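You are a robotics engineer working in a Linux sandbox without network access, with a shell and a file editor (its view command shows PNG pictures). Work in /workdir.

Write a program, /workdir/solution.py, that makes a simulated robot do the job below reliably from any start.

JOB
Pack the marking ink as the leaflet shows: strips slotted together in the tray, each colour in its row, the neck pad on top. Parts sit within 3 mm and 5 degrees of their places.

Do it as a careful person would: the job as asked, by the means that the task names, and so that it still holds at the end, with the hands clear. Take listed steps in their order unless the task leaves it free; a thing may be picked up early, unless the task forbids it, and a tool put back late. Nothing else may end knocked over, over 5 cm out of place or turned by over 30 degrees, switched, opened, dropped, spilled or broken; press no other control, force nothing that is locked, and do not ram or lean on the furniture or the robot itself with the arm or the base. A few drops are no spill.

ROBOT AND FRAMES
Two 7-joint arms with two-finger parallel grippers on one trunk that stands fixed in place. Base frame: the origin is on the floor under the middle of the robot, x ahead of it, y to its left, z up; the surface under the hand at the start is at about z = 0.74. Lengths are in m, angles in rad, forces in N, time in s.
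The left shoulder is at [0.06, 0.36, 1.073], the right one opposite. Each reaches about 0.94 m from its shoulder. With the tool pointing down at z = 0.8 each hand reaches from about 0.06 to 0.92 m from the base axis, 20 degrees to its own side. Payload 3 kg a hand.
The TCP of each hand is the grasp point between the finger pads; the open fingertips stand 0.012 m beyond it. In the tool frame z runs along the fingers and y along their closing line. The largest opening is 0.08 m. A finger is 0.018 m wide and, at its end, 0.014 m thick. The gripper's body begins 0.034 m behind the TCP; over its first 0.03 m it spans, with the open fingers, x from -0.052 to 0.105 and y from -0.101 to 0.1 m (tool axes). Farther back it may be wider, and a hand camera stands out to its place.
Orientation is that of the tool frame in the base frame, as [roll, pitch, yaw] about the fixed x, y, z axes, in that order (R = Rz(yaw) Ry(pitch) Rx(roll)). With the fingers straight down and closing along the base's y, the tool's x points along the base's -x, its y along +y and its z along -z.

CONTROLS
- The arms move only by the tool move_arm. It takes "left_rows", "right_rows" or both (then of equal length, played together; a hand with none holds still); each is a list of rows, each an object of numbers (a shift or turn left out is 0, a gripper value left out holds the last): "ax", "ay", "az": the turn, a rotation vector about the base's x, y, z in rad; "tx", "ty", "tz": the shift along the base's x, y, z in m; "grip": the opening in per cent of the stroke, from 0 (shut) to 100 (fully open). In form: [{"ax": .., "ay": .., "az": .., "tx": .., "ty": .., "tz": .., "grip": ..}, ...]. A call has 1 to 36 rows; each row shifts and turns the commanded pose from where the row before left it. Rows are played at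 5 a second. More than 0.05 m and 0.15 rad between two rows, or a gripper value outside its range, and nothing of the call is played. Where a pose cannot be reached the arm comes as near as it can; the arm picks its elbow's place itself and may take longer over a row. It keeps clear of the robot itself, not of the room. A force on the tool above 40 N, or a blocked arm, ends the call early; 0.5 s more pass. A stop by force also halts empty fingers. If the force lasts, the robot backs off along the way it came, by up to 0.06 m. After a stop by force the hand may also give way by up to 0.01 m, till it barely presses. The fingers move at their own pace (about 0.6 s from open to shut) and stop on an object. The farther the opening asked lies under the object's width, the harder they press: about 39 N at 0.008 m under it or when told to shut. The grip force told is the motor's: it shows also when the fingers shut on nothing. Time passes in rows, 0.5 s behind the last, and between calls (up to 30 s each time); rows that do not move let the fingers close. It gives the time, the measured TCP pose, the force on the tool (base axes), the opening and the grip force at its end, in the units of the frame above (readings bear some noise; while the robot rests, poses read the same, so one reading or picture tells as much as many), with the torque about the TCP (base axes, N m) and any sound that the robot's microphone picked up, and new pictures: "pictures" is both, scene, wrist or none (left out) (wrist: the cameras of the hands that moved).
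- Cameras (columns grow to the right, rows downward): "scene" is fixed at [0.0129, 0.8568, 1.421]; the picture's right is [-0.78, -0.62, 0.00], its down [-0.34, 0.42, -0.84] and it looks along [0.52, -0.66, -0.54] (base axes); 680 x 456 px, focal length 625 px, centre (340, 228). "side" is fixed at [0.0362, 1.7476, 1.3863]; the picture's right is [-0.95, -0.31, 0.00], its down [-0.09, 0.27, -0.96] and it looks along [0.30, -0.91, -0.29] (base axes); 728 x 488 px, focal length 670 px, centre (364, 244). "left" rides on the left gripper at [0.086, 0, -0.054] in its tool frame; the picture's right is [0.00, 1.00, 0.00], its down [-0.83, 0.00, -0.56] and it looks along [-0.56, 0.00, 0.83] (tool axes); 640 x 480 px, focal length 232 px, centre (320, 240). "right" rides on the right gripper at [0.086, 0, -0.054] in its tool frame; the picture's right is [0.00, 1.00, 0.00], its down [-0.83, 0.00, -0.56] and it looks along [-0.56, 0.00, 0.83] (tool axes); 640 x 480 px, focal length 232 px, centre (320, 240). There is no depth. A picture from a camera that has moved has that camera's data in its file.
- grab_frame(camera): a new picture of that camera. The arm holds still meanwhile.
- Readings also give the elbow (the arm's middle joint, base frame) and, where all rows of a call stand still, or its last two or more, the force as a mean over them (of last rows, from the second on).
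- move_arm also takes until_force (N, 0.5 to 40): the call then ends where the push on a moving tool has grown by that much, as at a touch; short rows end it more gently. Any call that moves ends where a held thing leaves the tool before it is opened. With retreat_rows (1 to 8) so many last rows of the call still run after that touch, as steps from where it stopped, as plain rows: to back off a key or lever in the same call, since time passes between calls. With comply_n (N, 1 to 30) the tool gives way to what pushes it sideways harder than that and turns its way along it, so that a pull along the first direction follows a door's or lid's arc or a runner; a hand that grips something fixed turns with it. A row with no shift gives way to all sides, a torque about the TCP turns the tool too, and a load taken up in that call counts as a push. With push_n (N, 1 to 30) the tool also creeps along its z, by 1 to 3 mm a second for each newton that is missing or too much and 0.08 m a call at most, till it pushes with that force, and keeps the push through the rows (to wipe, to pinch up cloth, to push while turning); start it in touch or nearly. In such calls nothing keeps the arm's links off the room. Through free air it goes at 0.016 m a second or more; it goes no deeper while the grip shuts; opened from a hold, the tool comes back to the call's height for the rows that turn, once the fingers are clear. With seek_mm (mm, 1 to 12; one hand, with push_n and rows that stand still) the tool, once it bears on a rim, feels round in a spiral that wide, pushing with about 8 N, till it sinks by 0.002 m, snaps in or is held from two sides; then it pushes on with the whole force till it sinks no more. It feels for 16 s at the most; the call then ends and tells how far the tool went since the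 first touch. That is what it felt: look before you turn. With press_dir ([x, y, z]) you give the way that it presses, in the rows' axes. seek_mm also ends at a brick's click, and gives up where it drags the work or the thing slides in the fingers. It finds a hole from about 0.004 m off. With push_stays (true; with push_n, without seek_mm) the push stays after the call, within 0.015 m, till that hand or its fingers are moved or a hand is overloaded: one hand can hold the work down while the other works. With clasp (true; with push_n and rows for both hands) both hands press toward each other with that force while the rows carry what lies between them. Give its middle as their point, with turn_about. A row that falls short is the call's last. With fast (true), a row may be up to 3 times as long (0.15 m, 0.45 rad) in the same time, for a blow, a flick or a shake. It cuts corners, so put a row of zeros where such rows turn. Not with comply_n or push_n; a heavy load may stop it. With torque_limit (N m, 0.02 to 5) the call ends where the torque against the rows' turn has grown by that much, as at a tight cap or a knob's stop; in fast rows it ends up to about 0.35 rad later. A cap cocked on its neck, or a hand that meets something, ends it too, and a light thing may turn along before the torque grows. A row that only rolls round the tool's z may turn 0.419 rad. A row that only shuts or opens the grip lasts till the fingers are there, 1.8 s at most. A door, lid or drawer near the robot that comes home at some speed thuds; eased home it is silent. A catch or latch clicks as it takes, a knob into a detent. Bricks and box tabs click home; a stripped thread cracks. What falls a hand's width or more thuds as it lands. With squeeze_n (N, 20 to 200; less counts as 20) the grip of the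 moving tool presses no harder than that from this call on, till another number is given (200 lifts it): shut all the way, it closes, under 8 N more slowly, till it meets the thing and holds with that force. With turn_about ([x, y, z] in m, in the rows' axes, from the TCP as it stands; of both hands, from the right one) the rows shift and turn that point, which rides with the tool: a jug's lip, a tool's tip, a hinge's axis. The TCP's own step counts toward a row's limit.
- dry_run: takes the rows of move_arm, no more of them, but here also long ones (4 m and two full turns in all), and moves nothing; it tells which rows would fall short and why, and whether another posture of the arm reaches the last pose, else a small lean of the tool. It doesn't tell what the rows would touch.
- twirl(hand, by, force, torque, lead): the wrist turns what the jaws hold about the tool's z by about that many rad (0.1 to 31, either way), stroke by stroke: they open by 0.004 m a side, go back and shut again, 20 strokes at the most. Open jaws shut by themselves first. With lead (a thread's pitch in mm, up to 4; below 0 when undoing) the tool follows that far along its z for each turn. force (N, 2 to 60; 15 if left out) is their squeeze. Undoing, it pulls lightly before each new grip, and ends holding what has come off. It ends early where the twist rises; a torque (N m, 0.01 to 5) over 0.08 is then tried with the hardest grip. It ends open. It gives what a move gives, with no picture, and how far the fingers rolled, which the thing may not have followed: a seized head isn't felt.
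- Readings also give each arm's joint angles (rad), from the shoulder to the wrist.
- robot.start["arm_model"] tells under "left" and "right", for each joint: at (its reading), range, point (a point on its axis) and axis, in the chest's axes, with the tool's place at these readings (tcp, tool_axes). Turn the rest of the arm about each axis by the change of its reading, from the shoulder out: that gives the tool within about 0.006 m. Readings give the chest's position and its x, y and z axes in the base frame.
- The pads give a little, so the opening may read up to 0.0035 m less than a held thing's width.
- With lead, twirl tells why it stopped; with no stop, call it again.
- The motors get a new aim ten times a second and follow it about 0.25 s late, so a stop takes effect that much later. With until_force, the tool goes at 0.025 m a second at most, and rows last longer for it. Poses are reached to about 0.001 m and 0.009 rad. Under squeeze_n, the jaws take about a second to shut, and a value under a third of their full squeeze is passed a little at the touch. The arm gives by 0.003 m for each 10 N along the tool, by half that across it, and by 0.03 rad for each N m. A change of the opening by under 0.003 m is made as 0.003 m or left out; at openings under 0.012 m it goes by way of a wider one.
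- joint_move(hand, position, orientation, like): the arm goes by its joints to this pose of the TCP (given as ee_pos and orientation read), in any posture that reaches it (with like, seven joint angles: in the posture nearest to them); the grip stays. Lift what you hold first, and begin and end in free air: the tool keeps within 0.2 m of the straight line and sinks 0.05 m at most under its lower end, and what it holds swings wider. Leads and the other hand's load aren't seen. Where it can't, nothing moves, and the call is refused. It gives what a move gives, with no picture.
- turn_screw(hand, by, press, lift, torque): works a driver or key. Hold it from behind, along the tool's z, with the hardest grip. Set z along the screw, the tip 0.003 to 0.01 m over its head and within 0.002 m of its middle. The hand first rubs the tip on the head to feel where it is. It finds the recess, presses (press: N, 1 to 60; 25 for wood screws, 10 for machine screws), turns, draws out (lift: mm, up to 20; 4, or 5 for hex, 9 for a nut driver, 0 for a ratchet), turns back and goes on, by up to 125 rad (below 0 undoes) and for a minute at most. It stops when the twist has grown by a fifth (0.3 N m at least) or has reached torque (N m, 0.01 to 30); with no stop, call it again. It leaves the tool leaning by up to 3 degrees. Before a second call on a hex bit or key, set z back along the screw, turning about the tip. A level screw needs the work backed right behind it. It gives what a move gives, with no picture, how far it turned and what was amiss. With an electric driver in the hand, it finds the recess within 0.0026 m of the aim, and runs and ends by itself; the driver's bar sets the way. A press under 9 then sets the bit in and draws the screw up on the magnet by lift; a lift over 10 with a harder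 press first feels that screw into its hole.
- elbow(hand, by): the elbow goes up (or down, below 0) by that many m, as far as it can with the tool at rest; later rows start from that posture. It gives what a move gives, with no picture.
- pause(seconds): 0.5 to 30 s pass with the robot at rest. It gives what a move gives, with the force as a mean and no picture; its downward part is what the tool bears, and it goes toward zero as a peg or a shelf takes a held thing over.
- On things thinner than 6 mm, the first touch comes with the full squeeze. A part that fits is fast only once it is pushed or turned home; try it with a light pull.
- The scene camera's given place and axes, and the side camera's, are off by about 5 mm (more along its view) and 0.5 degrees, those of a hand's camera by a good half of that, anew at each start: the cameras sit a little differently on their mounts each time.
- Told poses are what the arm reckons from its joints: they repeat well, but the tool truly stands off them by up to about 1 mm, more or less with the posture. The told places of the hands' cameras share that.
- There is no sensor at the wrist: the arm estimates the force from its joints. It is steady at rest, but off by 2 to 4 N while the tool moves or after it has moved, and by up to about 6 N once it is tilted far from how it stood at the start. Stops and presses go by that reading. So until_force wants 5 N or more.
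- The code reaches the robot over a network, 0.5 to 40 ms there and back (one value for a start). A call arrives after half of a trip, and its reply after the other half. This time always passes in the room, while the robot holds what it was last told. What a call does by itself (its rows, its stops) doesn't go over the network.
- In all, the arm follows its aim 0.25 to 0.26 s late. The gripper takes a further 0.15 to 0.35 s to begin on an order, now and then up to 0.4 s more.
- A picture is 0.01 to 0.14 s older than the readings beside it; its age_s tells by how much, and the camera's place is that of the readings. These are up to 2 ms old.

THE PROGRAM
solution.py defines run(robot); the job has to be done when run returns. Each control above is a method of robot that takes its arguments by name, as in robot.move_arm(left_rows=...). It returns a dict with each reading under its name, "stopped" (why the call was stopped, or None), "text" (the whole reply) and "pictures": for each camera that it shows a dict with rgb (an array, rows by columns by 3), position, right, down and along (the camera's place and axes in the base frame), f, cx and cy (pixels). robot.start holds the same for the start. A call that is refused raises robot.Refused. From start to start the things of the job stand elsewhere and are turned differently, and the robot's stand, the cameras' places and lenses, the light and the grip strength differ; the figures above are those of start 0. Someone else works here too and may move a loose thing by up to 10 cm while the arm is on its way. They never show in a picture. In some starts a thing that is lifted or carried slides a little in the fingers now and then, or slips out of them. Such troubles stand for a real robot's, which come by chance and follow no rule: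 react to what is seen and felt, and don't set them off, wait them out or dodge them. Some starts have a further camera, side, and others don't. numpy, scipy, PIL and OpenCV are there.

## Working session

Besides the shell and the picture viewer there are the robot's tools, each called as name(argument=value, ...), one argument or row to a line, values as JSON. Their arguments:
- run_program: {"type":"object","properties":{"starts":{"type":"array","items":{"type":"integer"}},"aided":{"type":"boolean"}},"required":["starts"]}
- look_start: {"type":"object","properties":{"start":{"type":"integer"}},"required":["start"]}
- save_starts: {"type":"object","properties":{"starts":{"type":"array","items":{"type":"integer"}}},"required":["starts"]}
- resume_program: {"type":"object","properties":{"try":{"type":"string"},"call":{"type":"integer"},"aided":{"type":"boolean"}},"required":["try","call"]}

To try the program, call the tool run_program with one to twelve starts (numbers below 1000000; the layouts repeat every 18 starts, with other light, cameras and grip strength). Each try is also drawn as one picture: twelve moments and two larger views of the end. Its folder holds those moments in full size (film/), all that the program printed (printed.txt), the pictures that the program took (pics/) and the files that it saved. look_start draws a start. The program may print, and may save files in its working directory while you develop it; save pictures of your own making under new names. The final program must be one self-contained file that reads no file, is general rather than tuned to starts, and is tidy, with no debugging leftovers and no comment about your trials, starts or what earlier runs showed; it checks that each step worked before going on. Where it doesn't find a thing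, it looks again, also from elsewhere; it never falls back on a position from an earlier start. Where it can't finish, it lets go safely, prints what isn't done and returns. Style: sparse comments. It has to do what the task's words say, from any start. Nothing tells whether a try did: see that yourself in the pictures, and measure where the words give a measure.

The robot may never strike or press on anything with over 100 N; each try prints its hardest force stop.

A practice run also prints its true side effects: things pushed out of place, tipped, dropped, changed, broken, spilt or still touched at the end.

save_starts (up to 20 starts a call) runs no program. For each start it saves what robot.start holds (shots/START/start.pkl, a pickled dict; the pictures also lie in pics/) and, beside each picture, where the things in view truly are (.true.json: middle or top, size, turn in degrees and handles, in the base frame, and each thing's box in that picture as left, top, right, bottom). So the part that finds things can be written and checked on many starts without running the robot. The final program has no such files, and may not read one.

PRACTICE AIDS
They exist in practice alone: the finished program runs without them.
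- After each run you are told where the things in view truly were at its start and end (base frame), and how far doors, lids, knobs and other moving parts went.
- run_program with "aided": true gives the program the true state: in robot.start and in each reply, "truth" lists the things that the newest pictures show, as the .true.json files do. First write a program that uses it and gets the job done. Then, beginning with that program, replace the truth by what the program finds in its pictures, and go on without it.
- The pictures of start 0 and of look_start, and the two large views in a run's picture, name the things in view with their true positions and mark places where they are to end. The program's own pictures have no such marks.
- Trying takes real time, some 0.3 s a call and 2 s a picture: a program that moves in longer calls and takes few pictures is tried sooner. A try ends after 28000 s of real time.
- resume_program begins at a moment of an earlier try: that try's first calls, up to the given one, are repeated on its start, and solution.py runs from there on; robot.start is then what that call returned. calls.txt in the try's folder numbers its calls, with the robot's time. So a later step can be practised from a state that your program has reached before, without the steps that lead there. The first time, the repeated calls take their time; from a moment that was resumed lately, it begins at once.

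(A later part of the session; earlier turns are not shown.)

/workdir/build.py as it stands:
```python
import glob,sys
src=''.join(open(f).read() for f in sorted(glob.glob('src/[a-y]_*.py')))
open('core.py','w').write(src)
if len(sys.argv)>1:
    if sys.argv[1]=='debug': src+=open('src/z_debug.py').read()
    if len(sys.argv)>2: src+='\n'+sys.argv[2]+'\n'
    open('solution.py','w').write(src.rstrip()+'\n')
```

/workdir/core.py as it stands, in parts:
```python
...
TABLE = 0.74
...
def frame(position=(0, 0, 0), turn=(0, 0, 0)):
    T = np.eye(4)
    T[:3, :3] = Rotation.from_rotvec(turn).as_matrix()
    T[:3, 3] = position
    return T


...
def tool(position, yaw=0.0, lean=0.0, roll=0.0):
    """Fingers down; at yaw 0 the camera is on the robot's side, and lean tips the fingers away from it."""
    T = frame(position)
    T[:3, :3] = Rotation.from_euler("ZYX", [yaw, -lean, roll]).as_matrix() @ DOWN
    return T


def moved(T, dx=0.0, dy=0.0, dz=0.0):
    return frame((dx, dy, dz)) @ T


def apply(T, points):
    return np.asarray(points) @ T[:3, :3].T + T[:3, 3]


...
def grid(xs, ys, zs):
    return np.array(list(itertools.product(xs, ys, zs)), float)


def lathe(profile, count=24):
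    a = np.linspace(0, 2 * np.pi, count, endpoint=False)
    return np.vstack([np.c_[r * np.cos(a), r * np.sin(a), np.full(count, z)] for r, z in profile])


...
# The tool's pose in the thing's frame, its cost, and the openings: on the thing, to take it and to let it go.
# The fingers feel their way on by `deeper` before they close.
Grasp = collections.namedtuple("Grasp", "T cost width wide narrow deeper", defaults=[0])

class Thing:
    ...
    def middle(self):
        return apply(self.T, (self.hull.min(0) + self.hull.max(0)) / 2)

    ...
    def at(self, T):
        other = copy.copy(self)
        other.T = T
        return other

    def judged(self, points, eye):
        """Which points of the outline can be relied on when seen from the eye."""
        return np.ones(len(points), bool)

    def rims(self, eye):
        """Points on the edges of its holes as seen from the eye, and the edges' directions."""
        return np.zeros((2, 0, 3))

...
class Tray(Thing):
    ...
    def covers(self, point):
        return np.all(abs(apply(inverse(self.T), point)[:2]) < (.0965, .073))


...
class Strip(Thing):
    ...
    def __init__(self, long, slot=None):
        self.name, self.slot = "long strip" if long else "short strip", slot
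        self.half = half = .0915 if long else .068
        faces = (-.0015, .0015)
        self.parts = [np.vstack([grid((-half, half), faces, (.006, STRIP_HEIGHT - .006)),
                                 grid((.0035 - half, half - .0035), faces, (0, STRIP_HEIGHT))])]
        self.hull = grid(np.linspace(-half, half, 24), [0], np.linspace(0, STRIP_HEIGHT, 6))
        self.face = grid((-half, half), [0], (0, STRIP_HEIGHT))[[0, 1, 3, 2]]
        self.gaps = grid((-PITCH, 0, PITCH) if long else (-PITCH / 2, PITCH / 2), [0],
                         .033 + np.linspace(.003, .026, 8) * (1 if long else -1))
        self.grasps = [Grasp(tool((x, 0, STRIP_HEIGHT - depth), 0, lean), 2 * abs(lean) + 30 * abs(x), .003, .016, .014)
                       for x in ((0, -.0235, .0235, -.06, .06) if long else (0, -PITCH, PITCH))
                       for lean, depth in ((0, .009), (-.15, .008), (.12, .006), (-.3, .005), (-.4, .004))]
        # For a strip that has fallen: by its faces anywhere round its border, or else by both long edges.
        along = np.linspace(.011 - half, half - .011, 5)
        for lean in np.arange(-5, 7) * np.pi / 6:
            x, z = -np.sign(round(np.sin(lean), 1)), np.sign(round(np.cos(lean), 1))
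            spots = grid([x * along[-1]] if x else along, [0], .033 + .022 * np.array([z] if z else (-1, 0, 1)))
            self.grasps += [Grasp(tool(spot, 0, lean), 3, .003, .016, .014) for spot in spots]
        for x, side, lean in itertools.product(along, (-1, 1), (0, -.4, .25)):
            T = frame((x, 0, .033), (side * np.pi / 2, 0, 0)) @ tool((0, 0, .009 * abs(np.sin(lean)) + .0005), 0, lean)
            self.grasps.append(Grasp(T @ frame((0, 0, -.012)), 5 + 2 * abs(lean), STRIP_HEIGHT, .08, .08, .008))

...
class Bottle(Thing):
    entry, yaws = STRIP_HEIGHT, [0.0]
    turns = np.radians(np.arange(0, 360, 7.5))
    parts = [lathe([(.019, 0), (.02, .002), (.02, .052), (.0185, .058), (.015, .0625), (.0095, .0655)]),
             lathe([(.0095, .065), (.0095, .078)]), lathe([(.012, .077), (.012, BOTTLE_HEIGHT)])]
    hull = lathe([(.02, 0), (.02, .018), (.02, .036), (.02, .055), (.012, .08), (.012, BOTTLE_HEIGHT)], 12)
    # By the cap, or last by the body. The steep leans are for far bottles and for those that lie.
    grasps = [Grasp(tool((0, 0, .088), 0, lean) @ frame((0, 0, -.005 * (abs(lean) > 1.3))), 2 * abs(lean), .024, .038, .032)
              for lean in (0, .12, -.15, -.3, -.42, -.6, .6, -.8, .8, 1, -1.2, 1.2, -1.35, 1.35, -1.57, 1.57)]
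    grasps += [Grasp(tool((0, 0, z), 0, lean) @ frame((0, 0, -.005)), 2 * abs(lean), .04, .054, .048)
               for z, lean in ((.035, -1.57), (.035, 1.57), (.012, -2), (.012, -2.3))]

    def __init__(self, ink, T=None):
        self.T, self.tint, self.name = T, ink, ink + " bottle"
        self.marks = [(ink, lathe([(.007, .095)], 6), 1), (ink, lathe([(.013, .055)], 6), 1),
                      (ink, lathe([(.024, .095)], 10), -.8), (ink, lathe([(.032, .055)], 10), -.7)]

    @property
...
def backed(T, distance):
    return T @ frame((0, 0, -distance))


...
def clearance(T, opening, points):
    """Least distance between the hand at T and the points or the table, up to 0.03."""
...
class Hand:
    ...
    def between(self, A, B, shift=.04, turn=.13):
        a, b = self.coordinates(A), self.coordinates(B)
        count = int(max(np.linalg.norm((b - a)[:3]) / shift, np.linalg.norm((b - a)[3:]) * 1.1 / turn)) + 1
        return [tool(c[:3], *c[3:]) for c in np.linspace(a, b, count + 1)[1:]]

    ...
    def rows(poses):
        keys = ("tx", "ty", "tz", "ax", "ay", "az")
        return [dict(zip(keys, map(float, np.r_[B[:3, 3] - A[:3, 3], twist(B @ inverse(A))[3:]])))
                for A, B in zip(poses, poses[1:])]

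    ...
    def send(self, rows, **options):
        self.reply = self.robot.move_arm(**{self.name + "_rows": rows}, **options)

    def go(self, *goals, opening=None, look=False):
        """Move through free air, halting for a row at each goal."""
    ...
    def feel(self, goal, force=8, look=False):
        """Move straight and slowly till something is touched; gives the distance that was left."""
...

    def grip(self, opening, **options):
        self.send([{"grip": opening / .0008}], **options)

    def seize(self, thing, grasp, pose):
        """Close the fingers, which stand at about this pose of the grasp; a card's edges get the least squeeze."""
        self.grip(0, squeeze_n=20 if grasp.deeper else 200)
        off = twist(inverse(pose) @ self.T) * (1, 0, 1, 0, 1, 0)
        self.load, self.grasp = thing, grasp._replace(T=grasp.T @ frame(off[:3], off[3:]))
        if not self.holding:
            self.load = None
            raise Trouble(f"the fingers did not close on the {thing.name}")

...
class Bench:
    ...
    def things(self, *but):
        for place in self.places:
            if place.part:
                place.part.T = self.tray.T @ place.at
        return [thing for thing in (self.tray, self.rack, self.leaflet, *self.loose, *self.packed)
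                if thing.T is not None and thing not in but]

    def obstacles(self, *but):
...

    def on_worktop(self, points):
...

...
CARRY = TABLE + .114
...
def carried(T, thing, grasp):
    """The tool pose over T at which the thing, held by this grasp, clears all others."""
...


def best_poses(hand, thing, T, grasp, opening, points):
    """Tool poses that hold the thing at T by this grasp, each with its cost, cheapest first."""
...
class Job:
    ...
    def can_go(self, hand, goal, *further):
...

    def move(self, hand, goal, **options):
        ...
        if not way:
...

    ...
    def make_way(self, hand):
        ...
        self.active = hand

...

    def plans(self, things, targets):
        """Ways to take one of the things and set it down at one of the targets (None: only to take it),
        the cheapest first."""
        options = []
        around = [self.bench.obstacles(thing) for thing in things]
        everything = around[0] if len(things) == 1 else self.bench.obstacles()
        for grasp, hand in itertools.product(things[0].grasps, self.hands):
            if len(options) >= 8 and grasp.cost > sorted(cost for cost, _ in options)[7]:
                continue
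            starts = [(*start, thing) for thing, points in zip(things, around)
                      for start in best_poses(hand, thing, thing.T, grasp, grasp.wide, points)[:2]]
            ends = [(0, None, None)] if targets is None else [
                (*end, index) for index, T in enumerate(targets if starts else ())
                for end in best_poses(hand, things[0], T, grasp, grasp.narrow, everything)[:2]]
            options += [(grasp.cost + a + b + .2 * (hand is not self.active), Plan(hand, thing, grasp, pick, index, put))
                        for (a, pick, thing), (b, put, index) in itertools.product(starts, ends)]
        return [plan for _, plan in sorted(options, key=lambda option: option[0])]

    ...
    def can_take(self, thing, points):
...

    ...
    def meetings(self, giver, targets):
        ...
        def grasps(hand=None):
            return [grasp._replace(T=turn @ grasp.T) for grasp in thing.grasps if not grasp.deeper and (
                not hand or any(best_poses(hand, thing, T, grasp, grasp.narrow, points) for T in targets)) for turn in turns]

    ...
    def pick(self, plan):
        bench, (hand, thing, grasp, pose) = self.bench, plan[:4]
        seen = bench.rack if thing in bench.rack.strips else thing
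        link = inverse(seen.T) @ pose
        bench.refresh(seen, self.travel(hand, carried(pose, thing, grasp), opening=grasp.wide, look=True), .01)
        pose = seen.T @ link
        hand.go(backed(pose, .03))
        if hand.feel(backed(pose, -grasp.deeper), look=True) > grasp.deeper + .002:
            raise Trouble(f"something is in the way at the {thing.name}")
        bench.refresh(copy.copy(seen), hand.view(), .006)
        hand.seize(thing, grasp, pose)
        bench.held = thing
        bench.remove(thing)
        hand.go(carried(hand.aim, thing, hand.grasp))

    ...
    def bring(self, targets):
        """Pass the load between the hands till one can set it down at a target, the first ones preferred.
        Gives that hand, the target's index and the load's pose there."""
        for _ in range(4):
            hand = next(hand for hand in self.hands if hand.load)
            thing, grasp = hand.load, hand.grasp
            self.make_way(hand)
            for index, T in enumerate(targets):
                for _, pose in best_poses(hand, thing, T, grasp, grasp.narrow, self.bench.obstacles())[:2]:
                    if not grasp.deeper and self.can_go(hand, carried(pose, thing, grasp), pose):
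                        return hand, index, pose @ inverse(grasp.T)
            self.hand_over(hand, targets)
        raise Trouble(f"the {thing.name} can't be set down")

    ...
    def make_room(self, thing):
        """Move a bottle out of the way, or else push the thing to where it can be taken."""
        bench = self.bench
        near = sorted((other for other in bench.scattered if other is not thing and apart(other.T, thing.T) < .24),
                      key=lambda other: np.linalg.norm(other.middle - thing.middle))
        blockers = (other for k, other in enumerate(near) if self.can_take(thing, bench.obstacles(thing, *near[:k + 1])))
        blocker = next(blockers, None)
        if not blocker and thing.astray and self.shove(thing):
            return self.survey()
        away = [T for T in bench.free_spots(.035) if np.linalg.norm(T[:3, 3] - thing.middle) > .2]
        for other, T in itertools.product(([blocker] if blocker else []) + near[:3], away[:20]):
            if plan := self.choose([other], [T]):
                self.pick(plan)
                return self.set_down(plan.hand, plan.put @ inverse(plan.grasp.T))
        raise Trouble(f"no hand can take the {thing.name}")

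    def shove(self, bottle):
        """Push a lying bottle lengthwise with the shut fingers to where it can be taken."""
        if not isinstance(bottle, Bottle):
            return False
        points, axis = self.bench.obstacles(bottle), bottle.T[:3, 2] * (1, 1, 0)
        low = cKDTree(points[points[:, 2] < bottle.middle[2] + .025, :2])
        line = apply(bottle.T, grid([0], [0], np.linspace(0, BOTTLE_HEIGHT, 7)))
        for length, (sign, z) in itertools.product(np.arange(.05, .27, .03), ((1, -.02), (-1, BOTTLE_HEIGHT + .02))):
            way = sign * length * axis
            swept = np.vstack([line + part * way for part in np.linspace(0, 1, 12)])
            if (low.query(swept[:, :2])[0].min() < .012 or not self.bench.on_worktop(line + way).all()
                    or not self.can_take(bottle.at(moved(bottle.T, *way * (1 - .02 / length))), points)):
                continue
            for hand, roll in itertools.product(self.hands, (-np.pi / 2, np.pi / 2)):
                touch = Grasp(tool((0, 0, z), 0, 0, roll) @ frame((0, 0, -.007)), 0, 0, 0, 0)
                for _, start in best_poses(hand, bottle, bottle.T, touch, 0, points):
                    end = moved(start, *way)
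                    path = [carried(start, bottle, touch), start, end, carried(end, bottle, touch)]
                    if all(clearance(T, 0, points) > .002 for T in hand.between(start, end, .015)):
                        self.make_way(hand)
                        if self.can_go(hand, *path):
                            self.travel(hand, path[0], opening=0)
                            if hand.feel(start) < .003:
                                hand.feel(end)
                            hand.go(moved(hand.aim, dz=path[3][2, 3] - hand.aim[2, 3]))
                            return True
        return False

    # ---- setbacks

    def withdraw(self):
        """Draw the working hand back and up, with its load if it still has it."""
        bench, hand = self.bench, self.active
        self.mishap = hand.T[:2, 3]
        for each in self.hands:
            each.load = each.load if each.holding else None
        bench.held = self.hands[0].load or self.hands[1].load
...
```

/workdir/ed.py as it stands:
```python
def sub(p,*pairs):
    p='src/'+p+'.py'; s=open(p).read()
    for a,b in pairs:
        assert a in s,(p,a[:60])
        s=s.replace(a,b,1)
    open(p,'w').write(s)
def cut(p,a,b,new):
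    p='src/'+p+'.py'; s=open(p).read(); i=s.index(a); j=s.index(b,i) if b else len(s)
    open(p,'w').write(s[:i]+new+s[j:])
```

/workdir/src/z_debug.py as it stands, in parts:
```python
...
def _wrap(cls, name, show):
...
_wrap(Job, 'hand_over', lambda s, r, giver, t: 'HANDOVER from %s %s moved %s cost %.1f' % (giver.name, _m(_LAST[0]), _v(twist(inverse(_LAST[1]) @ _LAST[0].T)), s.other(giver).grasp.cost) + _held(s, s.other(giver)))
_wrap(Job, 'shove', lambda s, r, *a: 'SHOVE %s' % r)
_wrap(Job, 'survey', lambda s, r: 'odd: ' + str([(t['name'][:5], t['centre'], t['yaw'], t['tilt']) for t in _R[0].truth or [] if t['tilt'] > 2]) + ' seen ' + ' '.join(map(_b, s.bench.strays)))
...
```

View /workdir/v/a.png

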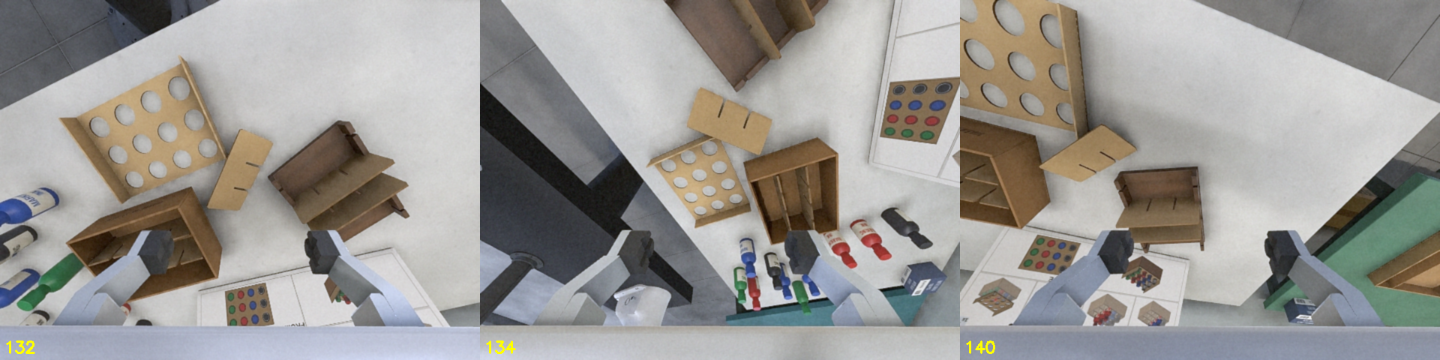

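```bash
cd /workdir && python - <<'E'
from ed import *
cut('f_job','    def shove','    # ---- setbacks','''    def drag(self, thing):
        """Press on a fallen thing with the shut fingers and draw it to where it can be taken."""
        points = self.bench.obstacles(thing)
        up, height, spots, ways = thing.lying()
        level = Rotation.align_vectors([(0, 0, 1)], [up])[0].as_rotvec()
        T = frame((*thing.middle[:2], TABLE + height), level) @ frame(-thing.middle) @ thing.T
        spread = apply(T, thing.bulk)
        props = cKDTree(spread[:, :2]).query(points[:, :2])[0] < .015
        others = cKDTree(points[~props & (points[:, 2] < TABLE + .08), :2])
        for length, way in itertools.product(np.arange(.06, .28, .03), ways):
            way = length * way
            swept = np.vstack([spread + part * way for part in np.linspace(0, 1, 16)])
            if (others.query(swept[:, :2])[0].min() < .008 or not self.bench.on_worktop(spread + way).all()
                    or not all(self.can_take(thing.at(moved(T, *part * way)), points) for part in (.8, 1))):
                continue
            spots = sorted(spots, key=lambda spot: spot[2] - .3 * (spot @ way) / length)
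            for spot, lean, hand, yaw in itertools.product(spots, (0, -.4), self.hands, np.radians(np.arange(0, 360, 30))):
                start = backed(tool(spot + up * height, yaw, lean), .012 - .009 * lean)
                end = moved(start, *way[:2], TABLE + height - spot[2])
                path = [moved(start, dz=CARRY - spot[2]), start, end, moved(end, dz=CARRY - TABLE)]
                if max(map(hand.strain, path)) < 1.5 and all(
                        clearance(pose, 0, points) > .002 for pose in hand.between(start, end, .015) + [start]):
                    self.make_way(hand)
                    if self.can_go(hand, *path):
                        self.move(hand, path[0], opening=0)
                        hand.wipe(start, way)
                        hand.go(moved(hand.aim, dz=path[3][2, 3] - hand.aim[2, 3]))
                        return True
        return False

''')
sub('f_job',('thing.astray and self.shove(thing)','thing.astray and thing is not bench.pad and self.drag(thing)'),
('or else push the thing to','or else drag the thing to'),
('''        """Ways to take one of the things and set it down at one of the targets (None: only to take it),
        the cheapest first."""''','''        """Ways to take one of the things and set it down at one of the targets (None: only to take it),
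        the cheapest first."""'''),
('''                (*end, index) for index, T in enumerate(targets if starts else ())
                for end in best_poses(hand, things[0], T, grasp, grasp.narrow, everything)[:2]]''',
'''                (*end, index) for index, T in enumerate(targets if starts else ())
                for end in self.put_poses(hand, things[0], T, grasp, everything)]'''),
('''    def plans(self''','''    def put_poses(self, hand, thing, T, grasp, points):
        if grasp.use != "pack" and (grasp.use == "lift" or self.bench.tray.covers(T[:3, 3])):
            return []
        return best_poses(hand, thing, T, grasp, grasp.narrow, points)[:2]

    def plans(self'''),
('''for grasp in thing.grasps if not grasp.deeper and (
                not hand or any(best_poses(hand, thing, T, grasp, grasp.narrow, points) for T in targets)) for turn in turns]''',
'''for grasp in thing.grasps if grasp.use != "lift" and (
                not hand or any(self.put_poses(hand, thing, T, grasp, points) for T in targets)) for turn in turns]'''),
('''                for _, pose in best_poses(hand, thing, T, grasp, grasp.narrow, self.bench.obstacles())[:2]:
                    if not grasp.deeper and self.can_go(hand, carried(pose, thing, grasp), pose):''',
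'''                for _, pose in self.put_poses(hand, thing, T, grasp, self.bench.obstacles()):
                    if self.can_go(hand, carried(pose, thing, grasp), pose):'''),
('''        if hand.feel(backed(pose, -grasp.deeper), look=True) > grasp.deeper + .002:''','''        deeper = .008 if grasp.use == "lift" else 0
        if hand.feel(backed(pose, -deeper), look=True) > deeper + .002:'''))
sub('d_hand',('20 if grasp.deeper else 200','20 if grasp.use == "lift" else 200'),
('''    def grip(self''','''    def wipe(self, touch, way):
        """Come down on what lies at about this pose and draw it along that way under a light push."""
        self.go(moved(touch, dz=.025))
        self.feel(moved(touch, dz=-.012), force=6)
        self.send(self.rows([self.aim] + self.between(self.aim, moved(self.aim, *way), .008)), push_n=7)
        self.aim = self.T

    def grip(self'''))
sub('b_things',('''# The fingers feel their way on by `deeper` before they close.
Grasp = collections.namedtuple("Grasp", "T cost width wide narrow deeper", defaults=[0])''',
'''# Its use: "pack" serves for all, "hold" does not fit into the tray, "lift" is only for picking up.
Grasp = collections.namedtuple("Grasp", "T cost width wide narrow use", defaults=["pack"])'''),
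('3, .003, .016, .014) for spot','3, .003, .016, .014, "hold") for spot'),
('STRIP_HEIGHT, .08, .08, .008))','STRIP_HEIGHT, .08, .08, "lift"))'),
('''2 * abs(lean), .04, .054, .048)''','''2 * abs(lean), .04, .054, .048, "hold")'''),
('''    def rims(self, eye):
        if abs(eye[1])''','''    def lying(self):
        """The way that will point up once it lies flat, the height of its middle then, spots along
        its middle plane to press on, and the ways in which it can be dragged."""
        spots = apply(self.T, grid(np.linspace(-1, 1, 5) * (self.half - .016), [0], (.016, .033, .05)))
        return self.T[:3, 1] * np.sign(self.T[2, 1]), .0015, spots, lathe([(1, 0)], 16)

    def rims(self, eye):
        if abs(eye[1])'''),
('''    def judged(self, points, eye):
        """The pale label''','''    def lying(self):
        axis = self.T[:3, 2]
        up, way = (0, 0, 1) - axis[2] * axis, axis * (1, 1, 0)
        up, way = (v / max(np.linalg.norm(v), 1e-6) for v in (up, way))
        return up, .02, apply(self.T, grid([0], [0], (.015, .04))), [] if self.upright else [way, -way]

    def judged(self, points, eye):
        """The pale label'''))
sub('z_debug',("_wrap(Job, 'shove', lambda s, r, *a: 'SHOVE %s' % r)","_wrap(Job, 'drag', lambda s, r, *a: 'SHOVE %s' % r)"))
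E
python build.py debug "_DROPS,_MAX={'strip':.6},3"
```

```text
(no output)
```

run_program(
  starts=[34,31,30],
  aided=true,
)

```text
start 34: the program ran to its end; ended at 544 s after 276 calls; force stops 0; side effects: none; picture: runs/015_start34/film.png
truly, at the start (base frame, m): bottle tray middle [0.648, -0.021, 0.775], turned -91.0 degrees; long strip middle [0.711, 0.324, 0.785], turned -69.0 degrees; long strip middle [0.749, 0.338, 0.785], turned -69.0 degrees; short strip middle [0.6, 0.28, 0.785], turned -69.0 degrees; short strip middle [0.637, 0.295, 0.785], turned -69.0 degrees; short strip middle [0.674, 0.309, 0.785], turned -69.0 degrees; black marking ink bottle middle [0.873, -0.2, 0.788], turned 76.0 degrees; black marking ink bottle middle [0.554, -0.271, 0.788], turned 98.0 degrees; black marking ink bottle middle [0.756, -0.419, 0.788], turned 171.0 degrees; blue marking ink bottle middle [0.643, -0.345, 0.788], turned -60.0 degrees; blue marking ink bottle middle [0.568, -0.338, 0.788], turned 49.0 degrees; blue marking ink bottle middle [0.505, -0.177, 0.788], turned -135.0 degrees; red marking ink bottle middle [0.801, -0.215, 0.788], turned 172.0 degrees; red marking ink bottle middle [0.733, -0.225, 0.788], turned -145.0 degrees; red marking ink bottle middle [0.465, -0.379, 0.788], turned 38.0 degrees; green marking ink bottle middle [0.438, -0.313, 0.788], turned 89.0 degrees
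truly, at the end (base frame, m): bottle tray middle [0.644, -0.092, 0.775], turned -87.0 degrees; long strip middle [0.62, -0.094, 0.777], turned -87.0 degrees; long strip middle [0.667, -0.091, 0.777], turned -88.0 degrees; short strip middle [0.609, -0.048, 0.822], turned 4.0 degrees; short strip middle [0.602, 0.276, 0.785], turned 113.0 degrees; short strip middle [0.676, 0.307, 0.785], turned -67.0 degrees; black marking ink bottle middle [0.873, -0.2, 0.788], turned 76.0 degrees; black marking ink bottle middle [0.554, -0.271, 0.788], turned 98.0 degrees; black marking ink bottle middle [0.756, -0.419, 0.788], turned 171.0 degrees; blue marking ink bottle middle [0.643, -0.345, 0.788], turned -60.0 degrees; blue marking ink bottle middle [0.568, -0.338, 0.788], turned 49.0 degrees; blue marking ink bottle middle [0.505, -0.177, 0.788], turned -135.0 degrees; red marking ink bottle middle [0.801, -0.215, 0.788], turned 172.0 degrees; red marking ink bottle middle [0.733, -0.225, 0.788], turned -145.0 degrees; red marking ink bottle middle [0.465, -0.379, 0.788], turned 38.0 degrees; green marking ink bottle middle [0.438, -0.313, 0.788], turned 89.0 degrees
Stopped, since the tray is not where it was. Not packed: 2 x short strip, 3 x black bottle, 3 x blue bottle, 3 x red bottle, 3 x green bottle, 1 x neck pad
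While clearing the hands: the short strip does not go down to its place

start 31: the program ran to its end; ended at 906 s after 299 calls; force stops 0; side effects: none; picture: runs/015_start31/film.png
truly, at the start (base frame, m): bottle tray middle [0.673, 0.014, 0.775], turned -96.0 degrees; long strip middle [0.706, 0.28, 0.785], turned -83.0 degrees; long strip middle [0.746, 0.285, 0.785], turned -83.0 degrees; short strip middle [0.587, 0.267, 0.785], turned -83.0 degrees; short strip middle [0.627, 0.271, 0.785], turned -83.0 degrees; short strip middle [0.666, 0.276, 0.785], turned -83.0 degrees; black marking ink bottle middle [0.637, -0.251, 0.788], turned -164.0 degrees; black marking ink bottle middle [0.808, -0.309, 0.788], turned -82.0 degrees; black marking ink bottle middle [0.54, -0.32, 0.788], turned -140.0 degrees; blue marking ink bottle middle [0.703, -0.336, 0.788], turned 57.0 degrees; blue marking ink bottle middle [0.544, -0.431, 0.788], turned 100.0 degrees; blue marking ink bottle middle [0.375, -0.335, 0.788], turned 121.0 degrees; red marking ink bottle middle [0.468, -0.319, 0.788], turned 15.0 degrees; red marking ink bottle middle [0.803, -0.048, 0.788], turned -41.0 degrees; red marking ink bottle middle [0.518, -0.158, 0.788], turned 23.0 degrees; green marking ink bottle middle [0.433, -0.221, 0.788], turned -43.0 degrees
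truly, at the end (base frame, m): bottle tray middle [0.673, 0.014, 0.775], turned -96.0 degrees; long strip middle [0.687, 0.042, 0.785], turned -128.0 degrees; long strip middle [0.793, 0.262, 0.752], turned -68.0 degrees; short strip middle [0.586, 0.267, 0.785], turned -84.0 degrees; short strip middle [0.625, 0.271, 0.785], turned -84.0 degrees; short strip middle [0.666, 0.275, 0.785], turned -84.0 degrees; black marking ink bottle middle [0.637, -0.251, 0.788], turned -164.0 degrees; black marking ink bottle middle [0.808, -0.309, 0.788], turned -82.0 degrees; black marking ink bottle middle [0.54, -0.32, 0.788], turned -140.0 degrees; blue marking ink bottle middle [0.703, -0.336, 0.788], turned 57.0 degrees; blue marking ink bottle middle [0.544, -0.431, 0.788], turned 100.0 degrees; blue marking ink bottle middle [0.375, -0.335, 0.788], turned 121.0 degrees; red marking ink bottle middle [0.468, -0.319, 0.788], turned 15.0 degrees; red marking ink bottle middle [0.803, -0.048, 0.788], turned -41.0 degrees; red marking ink bottle middle [0.518, -0.158, 0.788], turned 23.0 degrees; green marking ink bottle middle [0.433, -0.221, 0.788], turned -43.0 degrees
Stopped, since no hand can take the long strip. Not packed: 1 x long strip, 3 x short strip, 3 x black bottle, 3 x blue bottle, 3 x red bottle, 3 x green bottle, 1 x neck pad

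start 30: the program ran to its end; ended at 890 s after 352 calls; force stops 0; side effects: none; picture: runs/015_start30/film.png
truly, at the start (base frame, m): bottle tray middle [0.645, 0.154, 0.775], turned -124.0 degrees; long strip middle [0.629, 0.393, 0.785], turned -125.0 degrees; long strip middle [0.662, 0.371, 0.785], turned -125.0 degrees; short strip middle [0.531, 0.462, 0.785], turned -125.0 degrees; short strip middle [0.564, 0.439, 0.785], turned -125.0 degrees; short strip middle [0.596, 0.416, 0.785], turned -125.0 degrees; black marking ink bottle middle [0.807, 0.001, 0.788], turned 62.0 degrees; black marking ink bottle middle [0.592, -0.185, 0.788], turned -71.0 degrees; black marking ink bottle middle [0.52, -0.29, 0.788], turned 57.0 degrees; blue marking ink bottle middle [0.765, -0.122, 0.788], turned -18.0 degrees; blue marking ink bottle middle [0.516, -0.073, 0.788], turned -124.0 degrees; blue marking ink bottle middle [0.41, -0.254, 0.788], turned -44.0 degrees; red marking ink bottle middle [0.686, -0.015, 0.788], turned -130.0 degrees; red marking ink bottle middle [0.433, -0.092, 0.788], turned -170.0 degrees; red marking ink bottle middle [0.36, -0.092, 0.788], turned -154.0 degrees; green marking ink bottle middle [0.366, 0.004, 0.788], turned 132.0 degrees
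truly, at the end (base frame, m): bottle tray middle [0.645, 0.153, 0.775], turned -123.0 degrees; long strip middle [0.625, 0.166, 0.777], turned -123.0 degrees; long strip middle [0.664, 0.14, 0.777], turned 58.0 degrees; short strip middle [0.557, 0.277, 0.741], turned -162.0 degrees; short strip middle [0.564, 0.441, 0.785], turned -123.0 degrees; short strip middle [0.598, 0.42, 0.785], turned -123.0 degrees; black marking ink bottle middle [0.807, 0.001, 0.788], turned 62.0 degrees; black marking ink bottle middle [0.592, -0.185, 0.788], turned -71.0 degrees; black marking ink bottle middle [0.52, -0.29, 0.788], turned 57.0 degrees; blue marking ink bottle middle [0.765, -0.122, 0.788], turned -18.0 degrees; blue marking ink bottle middle [0.516, -0.073, 0.788], turned -124.0 degrees; blue marking ink bottle middle [0.41, -0.254, 0.788], turned -44.0 degrees; red marking ink bottle middle [0.686, -0.015, 0.788], turned -130.0 degrees; red marking ink bottle middle [0.433, -0.092, 0.788], turned -170.0 degrees; red marking ink bottle middle [0.36, -0.092, 0.788], turned -154.0 degrees; green marking ink bottle middle [0.366, 0.004, 0.788], turned 132.0 degrees
Stopped, since no hand can take the short strip. Not packed: 3 x short strip, 3 x black bottle, 3 x blue bottle, 3 x red bottle, 3 x green bottle, 1 x neck pad
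```

```bash
cd /workdir && wc -l src/*.py && cat summ.sh && ./summ.sh 015 200 60
```

```text
   90 src/a_geom.py
  245 src/b_things.py
  264 src/c_see.py
  185 src/d_hand.py
  199 src/e_job.py
  508 src/f_job.py
  105 src/z_debug.py
 1596 total
#!/bin/bash
for d in runs/$1_start*; do echo "--- $d $(tail -1 $d/dbg.txt | cut -c1-100) $(cat $d/printed.txt | head -2 | cut -c1-200)"; grep -E "TROUBLE|seated.*False|RELAY|HANDOVER|SHOVE|stop:|sound|odd|Error|refused" $d/dbg.txt | cut -c1-${2:-170} | head -${3:-8}; done
--- runs/015_start30 END 352 889.5 Stopped, since no hand can take the short strip. Not packed: 3 x short strip, 3 x black bottle, 3 x blue bottle, 3 x red bottle, 3 x green bottle, 1 x neck pad
   sound FORCED DROP 34 long strip 11 27
!! TROUBLE 35 82.1 step forced drop
56 129s survey odd: [('long ', [0.675, 0.272, 0.779], 155.0, 22)] seen lon0.676,0.271!z0.780,t23,h-103
69 165s set_down RELAY (0.6282,0.3939,0.7520,-123.4)
!! TROUBLE 80 192.4 step the long strip does not go down to its place
86 208s survey odd: [('long ', [0.329, 0.5, 1.109], 180.0, 15)] seen 
93 225s set_down RELAY (0.6299,0.3992,0.7520,57.0)
   sound FORCED DROP 99 long strip 0 27
!! TROUBLE 100 232.7 step forced drop
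142 339s survey odd: [('long ', [0.664, 0.372, 0.775], -130.0, 90)] seen lon0.663,0.373!z0.778,t90,h-39
162 394s hand_over HANDOVER from left s0.66 c0.06 h499 moved [-0.8 -3.4 1.1 -19.9 9.9 -2.1] cost 3.0 true [-0.1 0.6 -0.0] tilt 90
176 413s hand_over HANDOVER from right s0.73 c0.09 h573 moved [-0.2 -0.6 0.1 0.7 -19.5 5.0] cost 0.0 true [-0.9 0.9 0.9] tilt 42
   sound FORCED DROP 188 short strip 6 14
   sound 189 thud
!! TROUBLE 189 438.4 step forced drop
213 492s survey odd: [('short', [0.557, 0.277, 0.741], -162.0, 90)] seen sho0.557,0.277!z0.743,t90,h-71
213 492s drag SHOVE False
!! TROUBLE 213 491.5 make_room no hand can take the short strip
236 554s survey odd: [('short', [0.557, 0.277, 0.741], -162.0, 90)] seen sho0.557,0.278!z0.742,t89,h-71
236 554s drag SHOVE False
!! TROUBLE 236 554.2 make_room no hand can take the short strip
259 618s survey odd: [('short', [0.557, 0.277, 0.741], -162.0, 90)] seen sho0.557,0.278!z0.742,t89,h-71
259 618s drag SHOVE False
!! TROUBLE 259 618.4 make_room no hand can take the short strip
282 678s survey odd: [('short', [0.557, 0.277, 0.741], -162.0, 90)] seen sho0.557,0.278!z0.742,t90,h-71
282 678s drag SHOVE False
!! TROUBLE 282 677.8 make_room no hand can take the short strip
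305 742s survey odd: [('short', [0.557, 0.277, 0.741], -162.0, 90)] seen sho0.557,0.278!z0.742,t89,h-71
305 742s drag SHOVE False
!! TROUBLE 305 742.5 make_room no hand can take the short strip
328 804s survey odd: [('short', [0.557, 0.277, 0.741], -162.0, 90)] seen sho0.557,0.277!z0.742,t91,h-71
328 804s drag SHOVE False
!! TROUBLE 328 803.7 make_room no hand can take the short strip
351 874s survey odd: [('short', [0.557, 0.277, 0.741], -162.0, 90)] seen sho0.557,0.277!z0.743,t91,h-71
351 874s drag SHOVE False
!! TROUBLE 351 873.7 make_room no hand can take the short strip
--- runs/015_start31 END 299 905.6 Stopped, since no hand can take the long strip. Not packed: 1 x long strip, 3 x short strip, 3 x black bottle, 3 x blue bottle, 3 x red bottle, 3 x green bottle, 1 x neck pad
   sound FORCED DROP 23 long strip 1 6
!! TROUBLE 24 58.3 step forced drop
!! TROUBLE 62 153.6 survey not all parts can be found
102 271s survey odd: [] seen 
   sound FORCED DROP 108 long strip 0 6
!! TROUBLE 109 289.8 step forced drop
147 393s survey odd: [('long ', [0.676, 0.216, 0.806], -89.0, 17), ('long ', [0.72, 0.243, 0.771], -88.0, 91), ('short', [0.664, 0.275, 0.785], -83.0, 3)] seen lon0.676,0.215!z0.807,t18,h-179
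   sound FORCED DROP 153 long strip 4 5
!! TROUBLE 154 421.8 step forced drop
190 523s survey odd: [('long ', [0.687, 0.042, 0.785], -128.0, 91), ('long ', [0.793, 0.262, 0.752], -68.0, 87)] seen lon0.793,0.261!z0.754,t85,h-158
190 523s drag SHOVE False
!! TROUBLE 190 522.6 make_room no hand can take the long strip
226 639s survey odd: [('long ', [0.687, 0.042, 0.785], -128.0, 91), ('long ', [0.793, 0.262, 0.752], -68.0, 87)] seen lon0.793,0.261!z0.754,t85,h-158
226 639s drag SHOVE False
!! TROUBLE 226 638.6 make_room no hand can take the long strip
262 764s survey odd: [('long ', [0.687, 0.042, 0.785], -128.0, 91), ('long ', [0.793, 0.262, 0.752], -68.0, 87)] seen lon0.793,0.261!z0.754,t85,h-158
262 764s drag SHOVE False
!! TROUBLE 262 763.5 make_room no hand can take the long strip
298 881s survey odd: [('long ', [0.687, 0.042, 0.785], -128.0, 91), ('long ', [0.793, 0.262, 0.752], -68.0, 87)] seen lon0.793,0.261!z0.754,t85,h-158
298 881s drag SHOVE False
!! TROUBLE 298 881.0 make_room no hand can take the long strip
--- runs/015_start34 END 276 544.3 Stopped, since the tray is not where it was. Not packed: 2 x short strip, 3 x black bottle, 3 x blue bottle, 3 x red bottle, 3 x green bottle, 1 x neck pad
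While clearing the hands: the short strip does not go down to its place
   sound FORCED DROP 34 long strip 6 9
!! TROUBLE 35 78.0 step forced drop
54 122s survey odd: [('long ', [0.655, 0.033, 0.8], -70.0, 80)] seen lon0.656,0.032!z0.802,t80,h-153
74 155s hand_over HANDOVER from left s0.74 c0.04 h356 moved [1.8 -0.4 -0.2 18.2 -9.5 2.1] cost 3.0 true [-0.8 0.2 0.4] tilt 91
88 174s hand_over HANDOVER from right s0.87 c0.02 h671 moved [0.6 0.6 1.2 0.5 5.6 2.3] cost 0.0 true [-0.2 -0.5 1.3] tilt 41
   sound FORCED DROP 100 short strip 9 10
!! TROUBLE 101 195.6 step forced drop
120 238s survey odd: [('short', [0.617, 0.024, 0.822], 0.0, 32)] seen 
   sound FORCED DROP 126 short strip 1 10
!! TROUBLE 127 252.0 step forced drop
150 298s survey odd: [('short', [0.617, 0.024, 0.822], 0.0, 32), ('short', [0.591, 0.235, 0.768], -57.0, 104)] seen sho0.591,0.234!z0.770,t105,h-142
170 339s hand_over HANDOVER from left s0.72 c0.04 h441 moved [-2.8 -0.9 1.3 6.9 1.1 -0.8] cost 3.0 true [0.8 0.1 1.4] tilt 87
184 361s hand_over HANDOVER from right s0.82 c0.01 h479 moved [0.0 0.1 -0.4 2.8 -2.1 1.8] cost 0.0 true [0.3 0.1 0.5] tilt 61
!! TROUBLE 188 369.9 step the short strip does not go down to its place
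194 384s survey odd: [('short', [0.611, 0.053, 0.822], -10.0, 30)] seen 
!! TROUBLE 199 396.6 set_down the short strip does not go down to its place
205 412s survey odd: [('short', [0.611, 0.053, 0.822], -10.0, 30)] seen 
212 427s set_down RELAY (0.6024,0.2789,0.7520,112.2)
!! TROUBLE 219 436.9 step the tray is not where it was
224 450s survey odd: [('short', [0.609, 0.002, 0.822], -1.0, 31)] seen 
!! TROUBLE 229 463.5 set_down the short strip does not go down to its place
235 479s survey odd: [('short', [0.609, 0.002, 0.822], -1.0, 31)] seen 
!! TROUBLE 240 490.5 set_down the short strip does not go down to its place
246 505s survey odd: [('short', [0.609, 0.002, 0.822], -1.0, 31)] seen 
253 520s set_down RELAY (0.6018,0.2778,0.7520,-67.4)
!! TROUBLE 268 529.9 step the tray is not where it was
!! TROUBLE 272 537.5 set_down the short strip does not go down to its place
```

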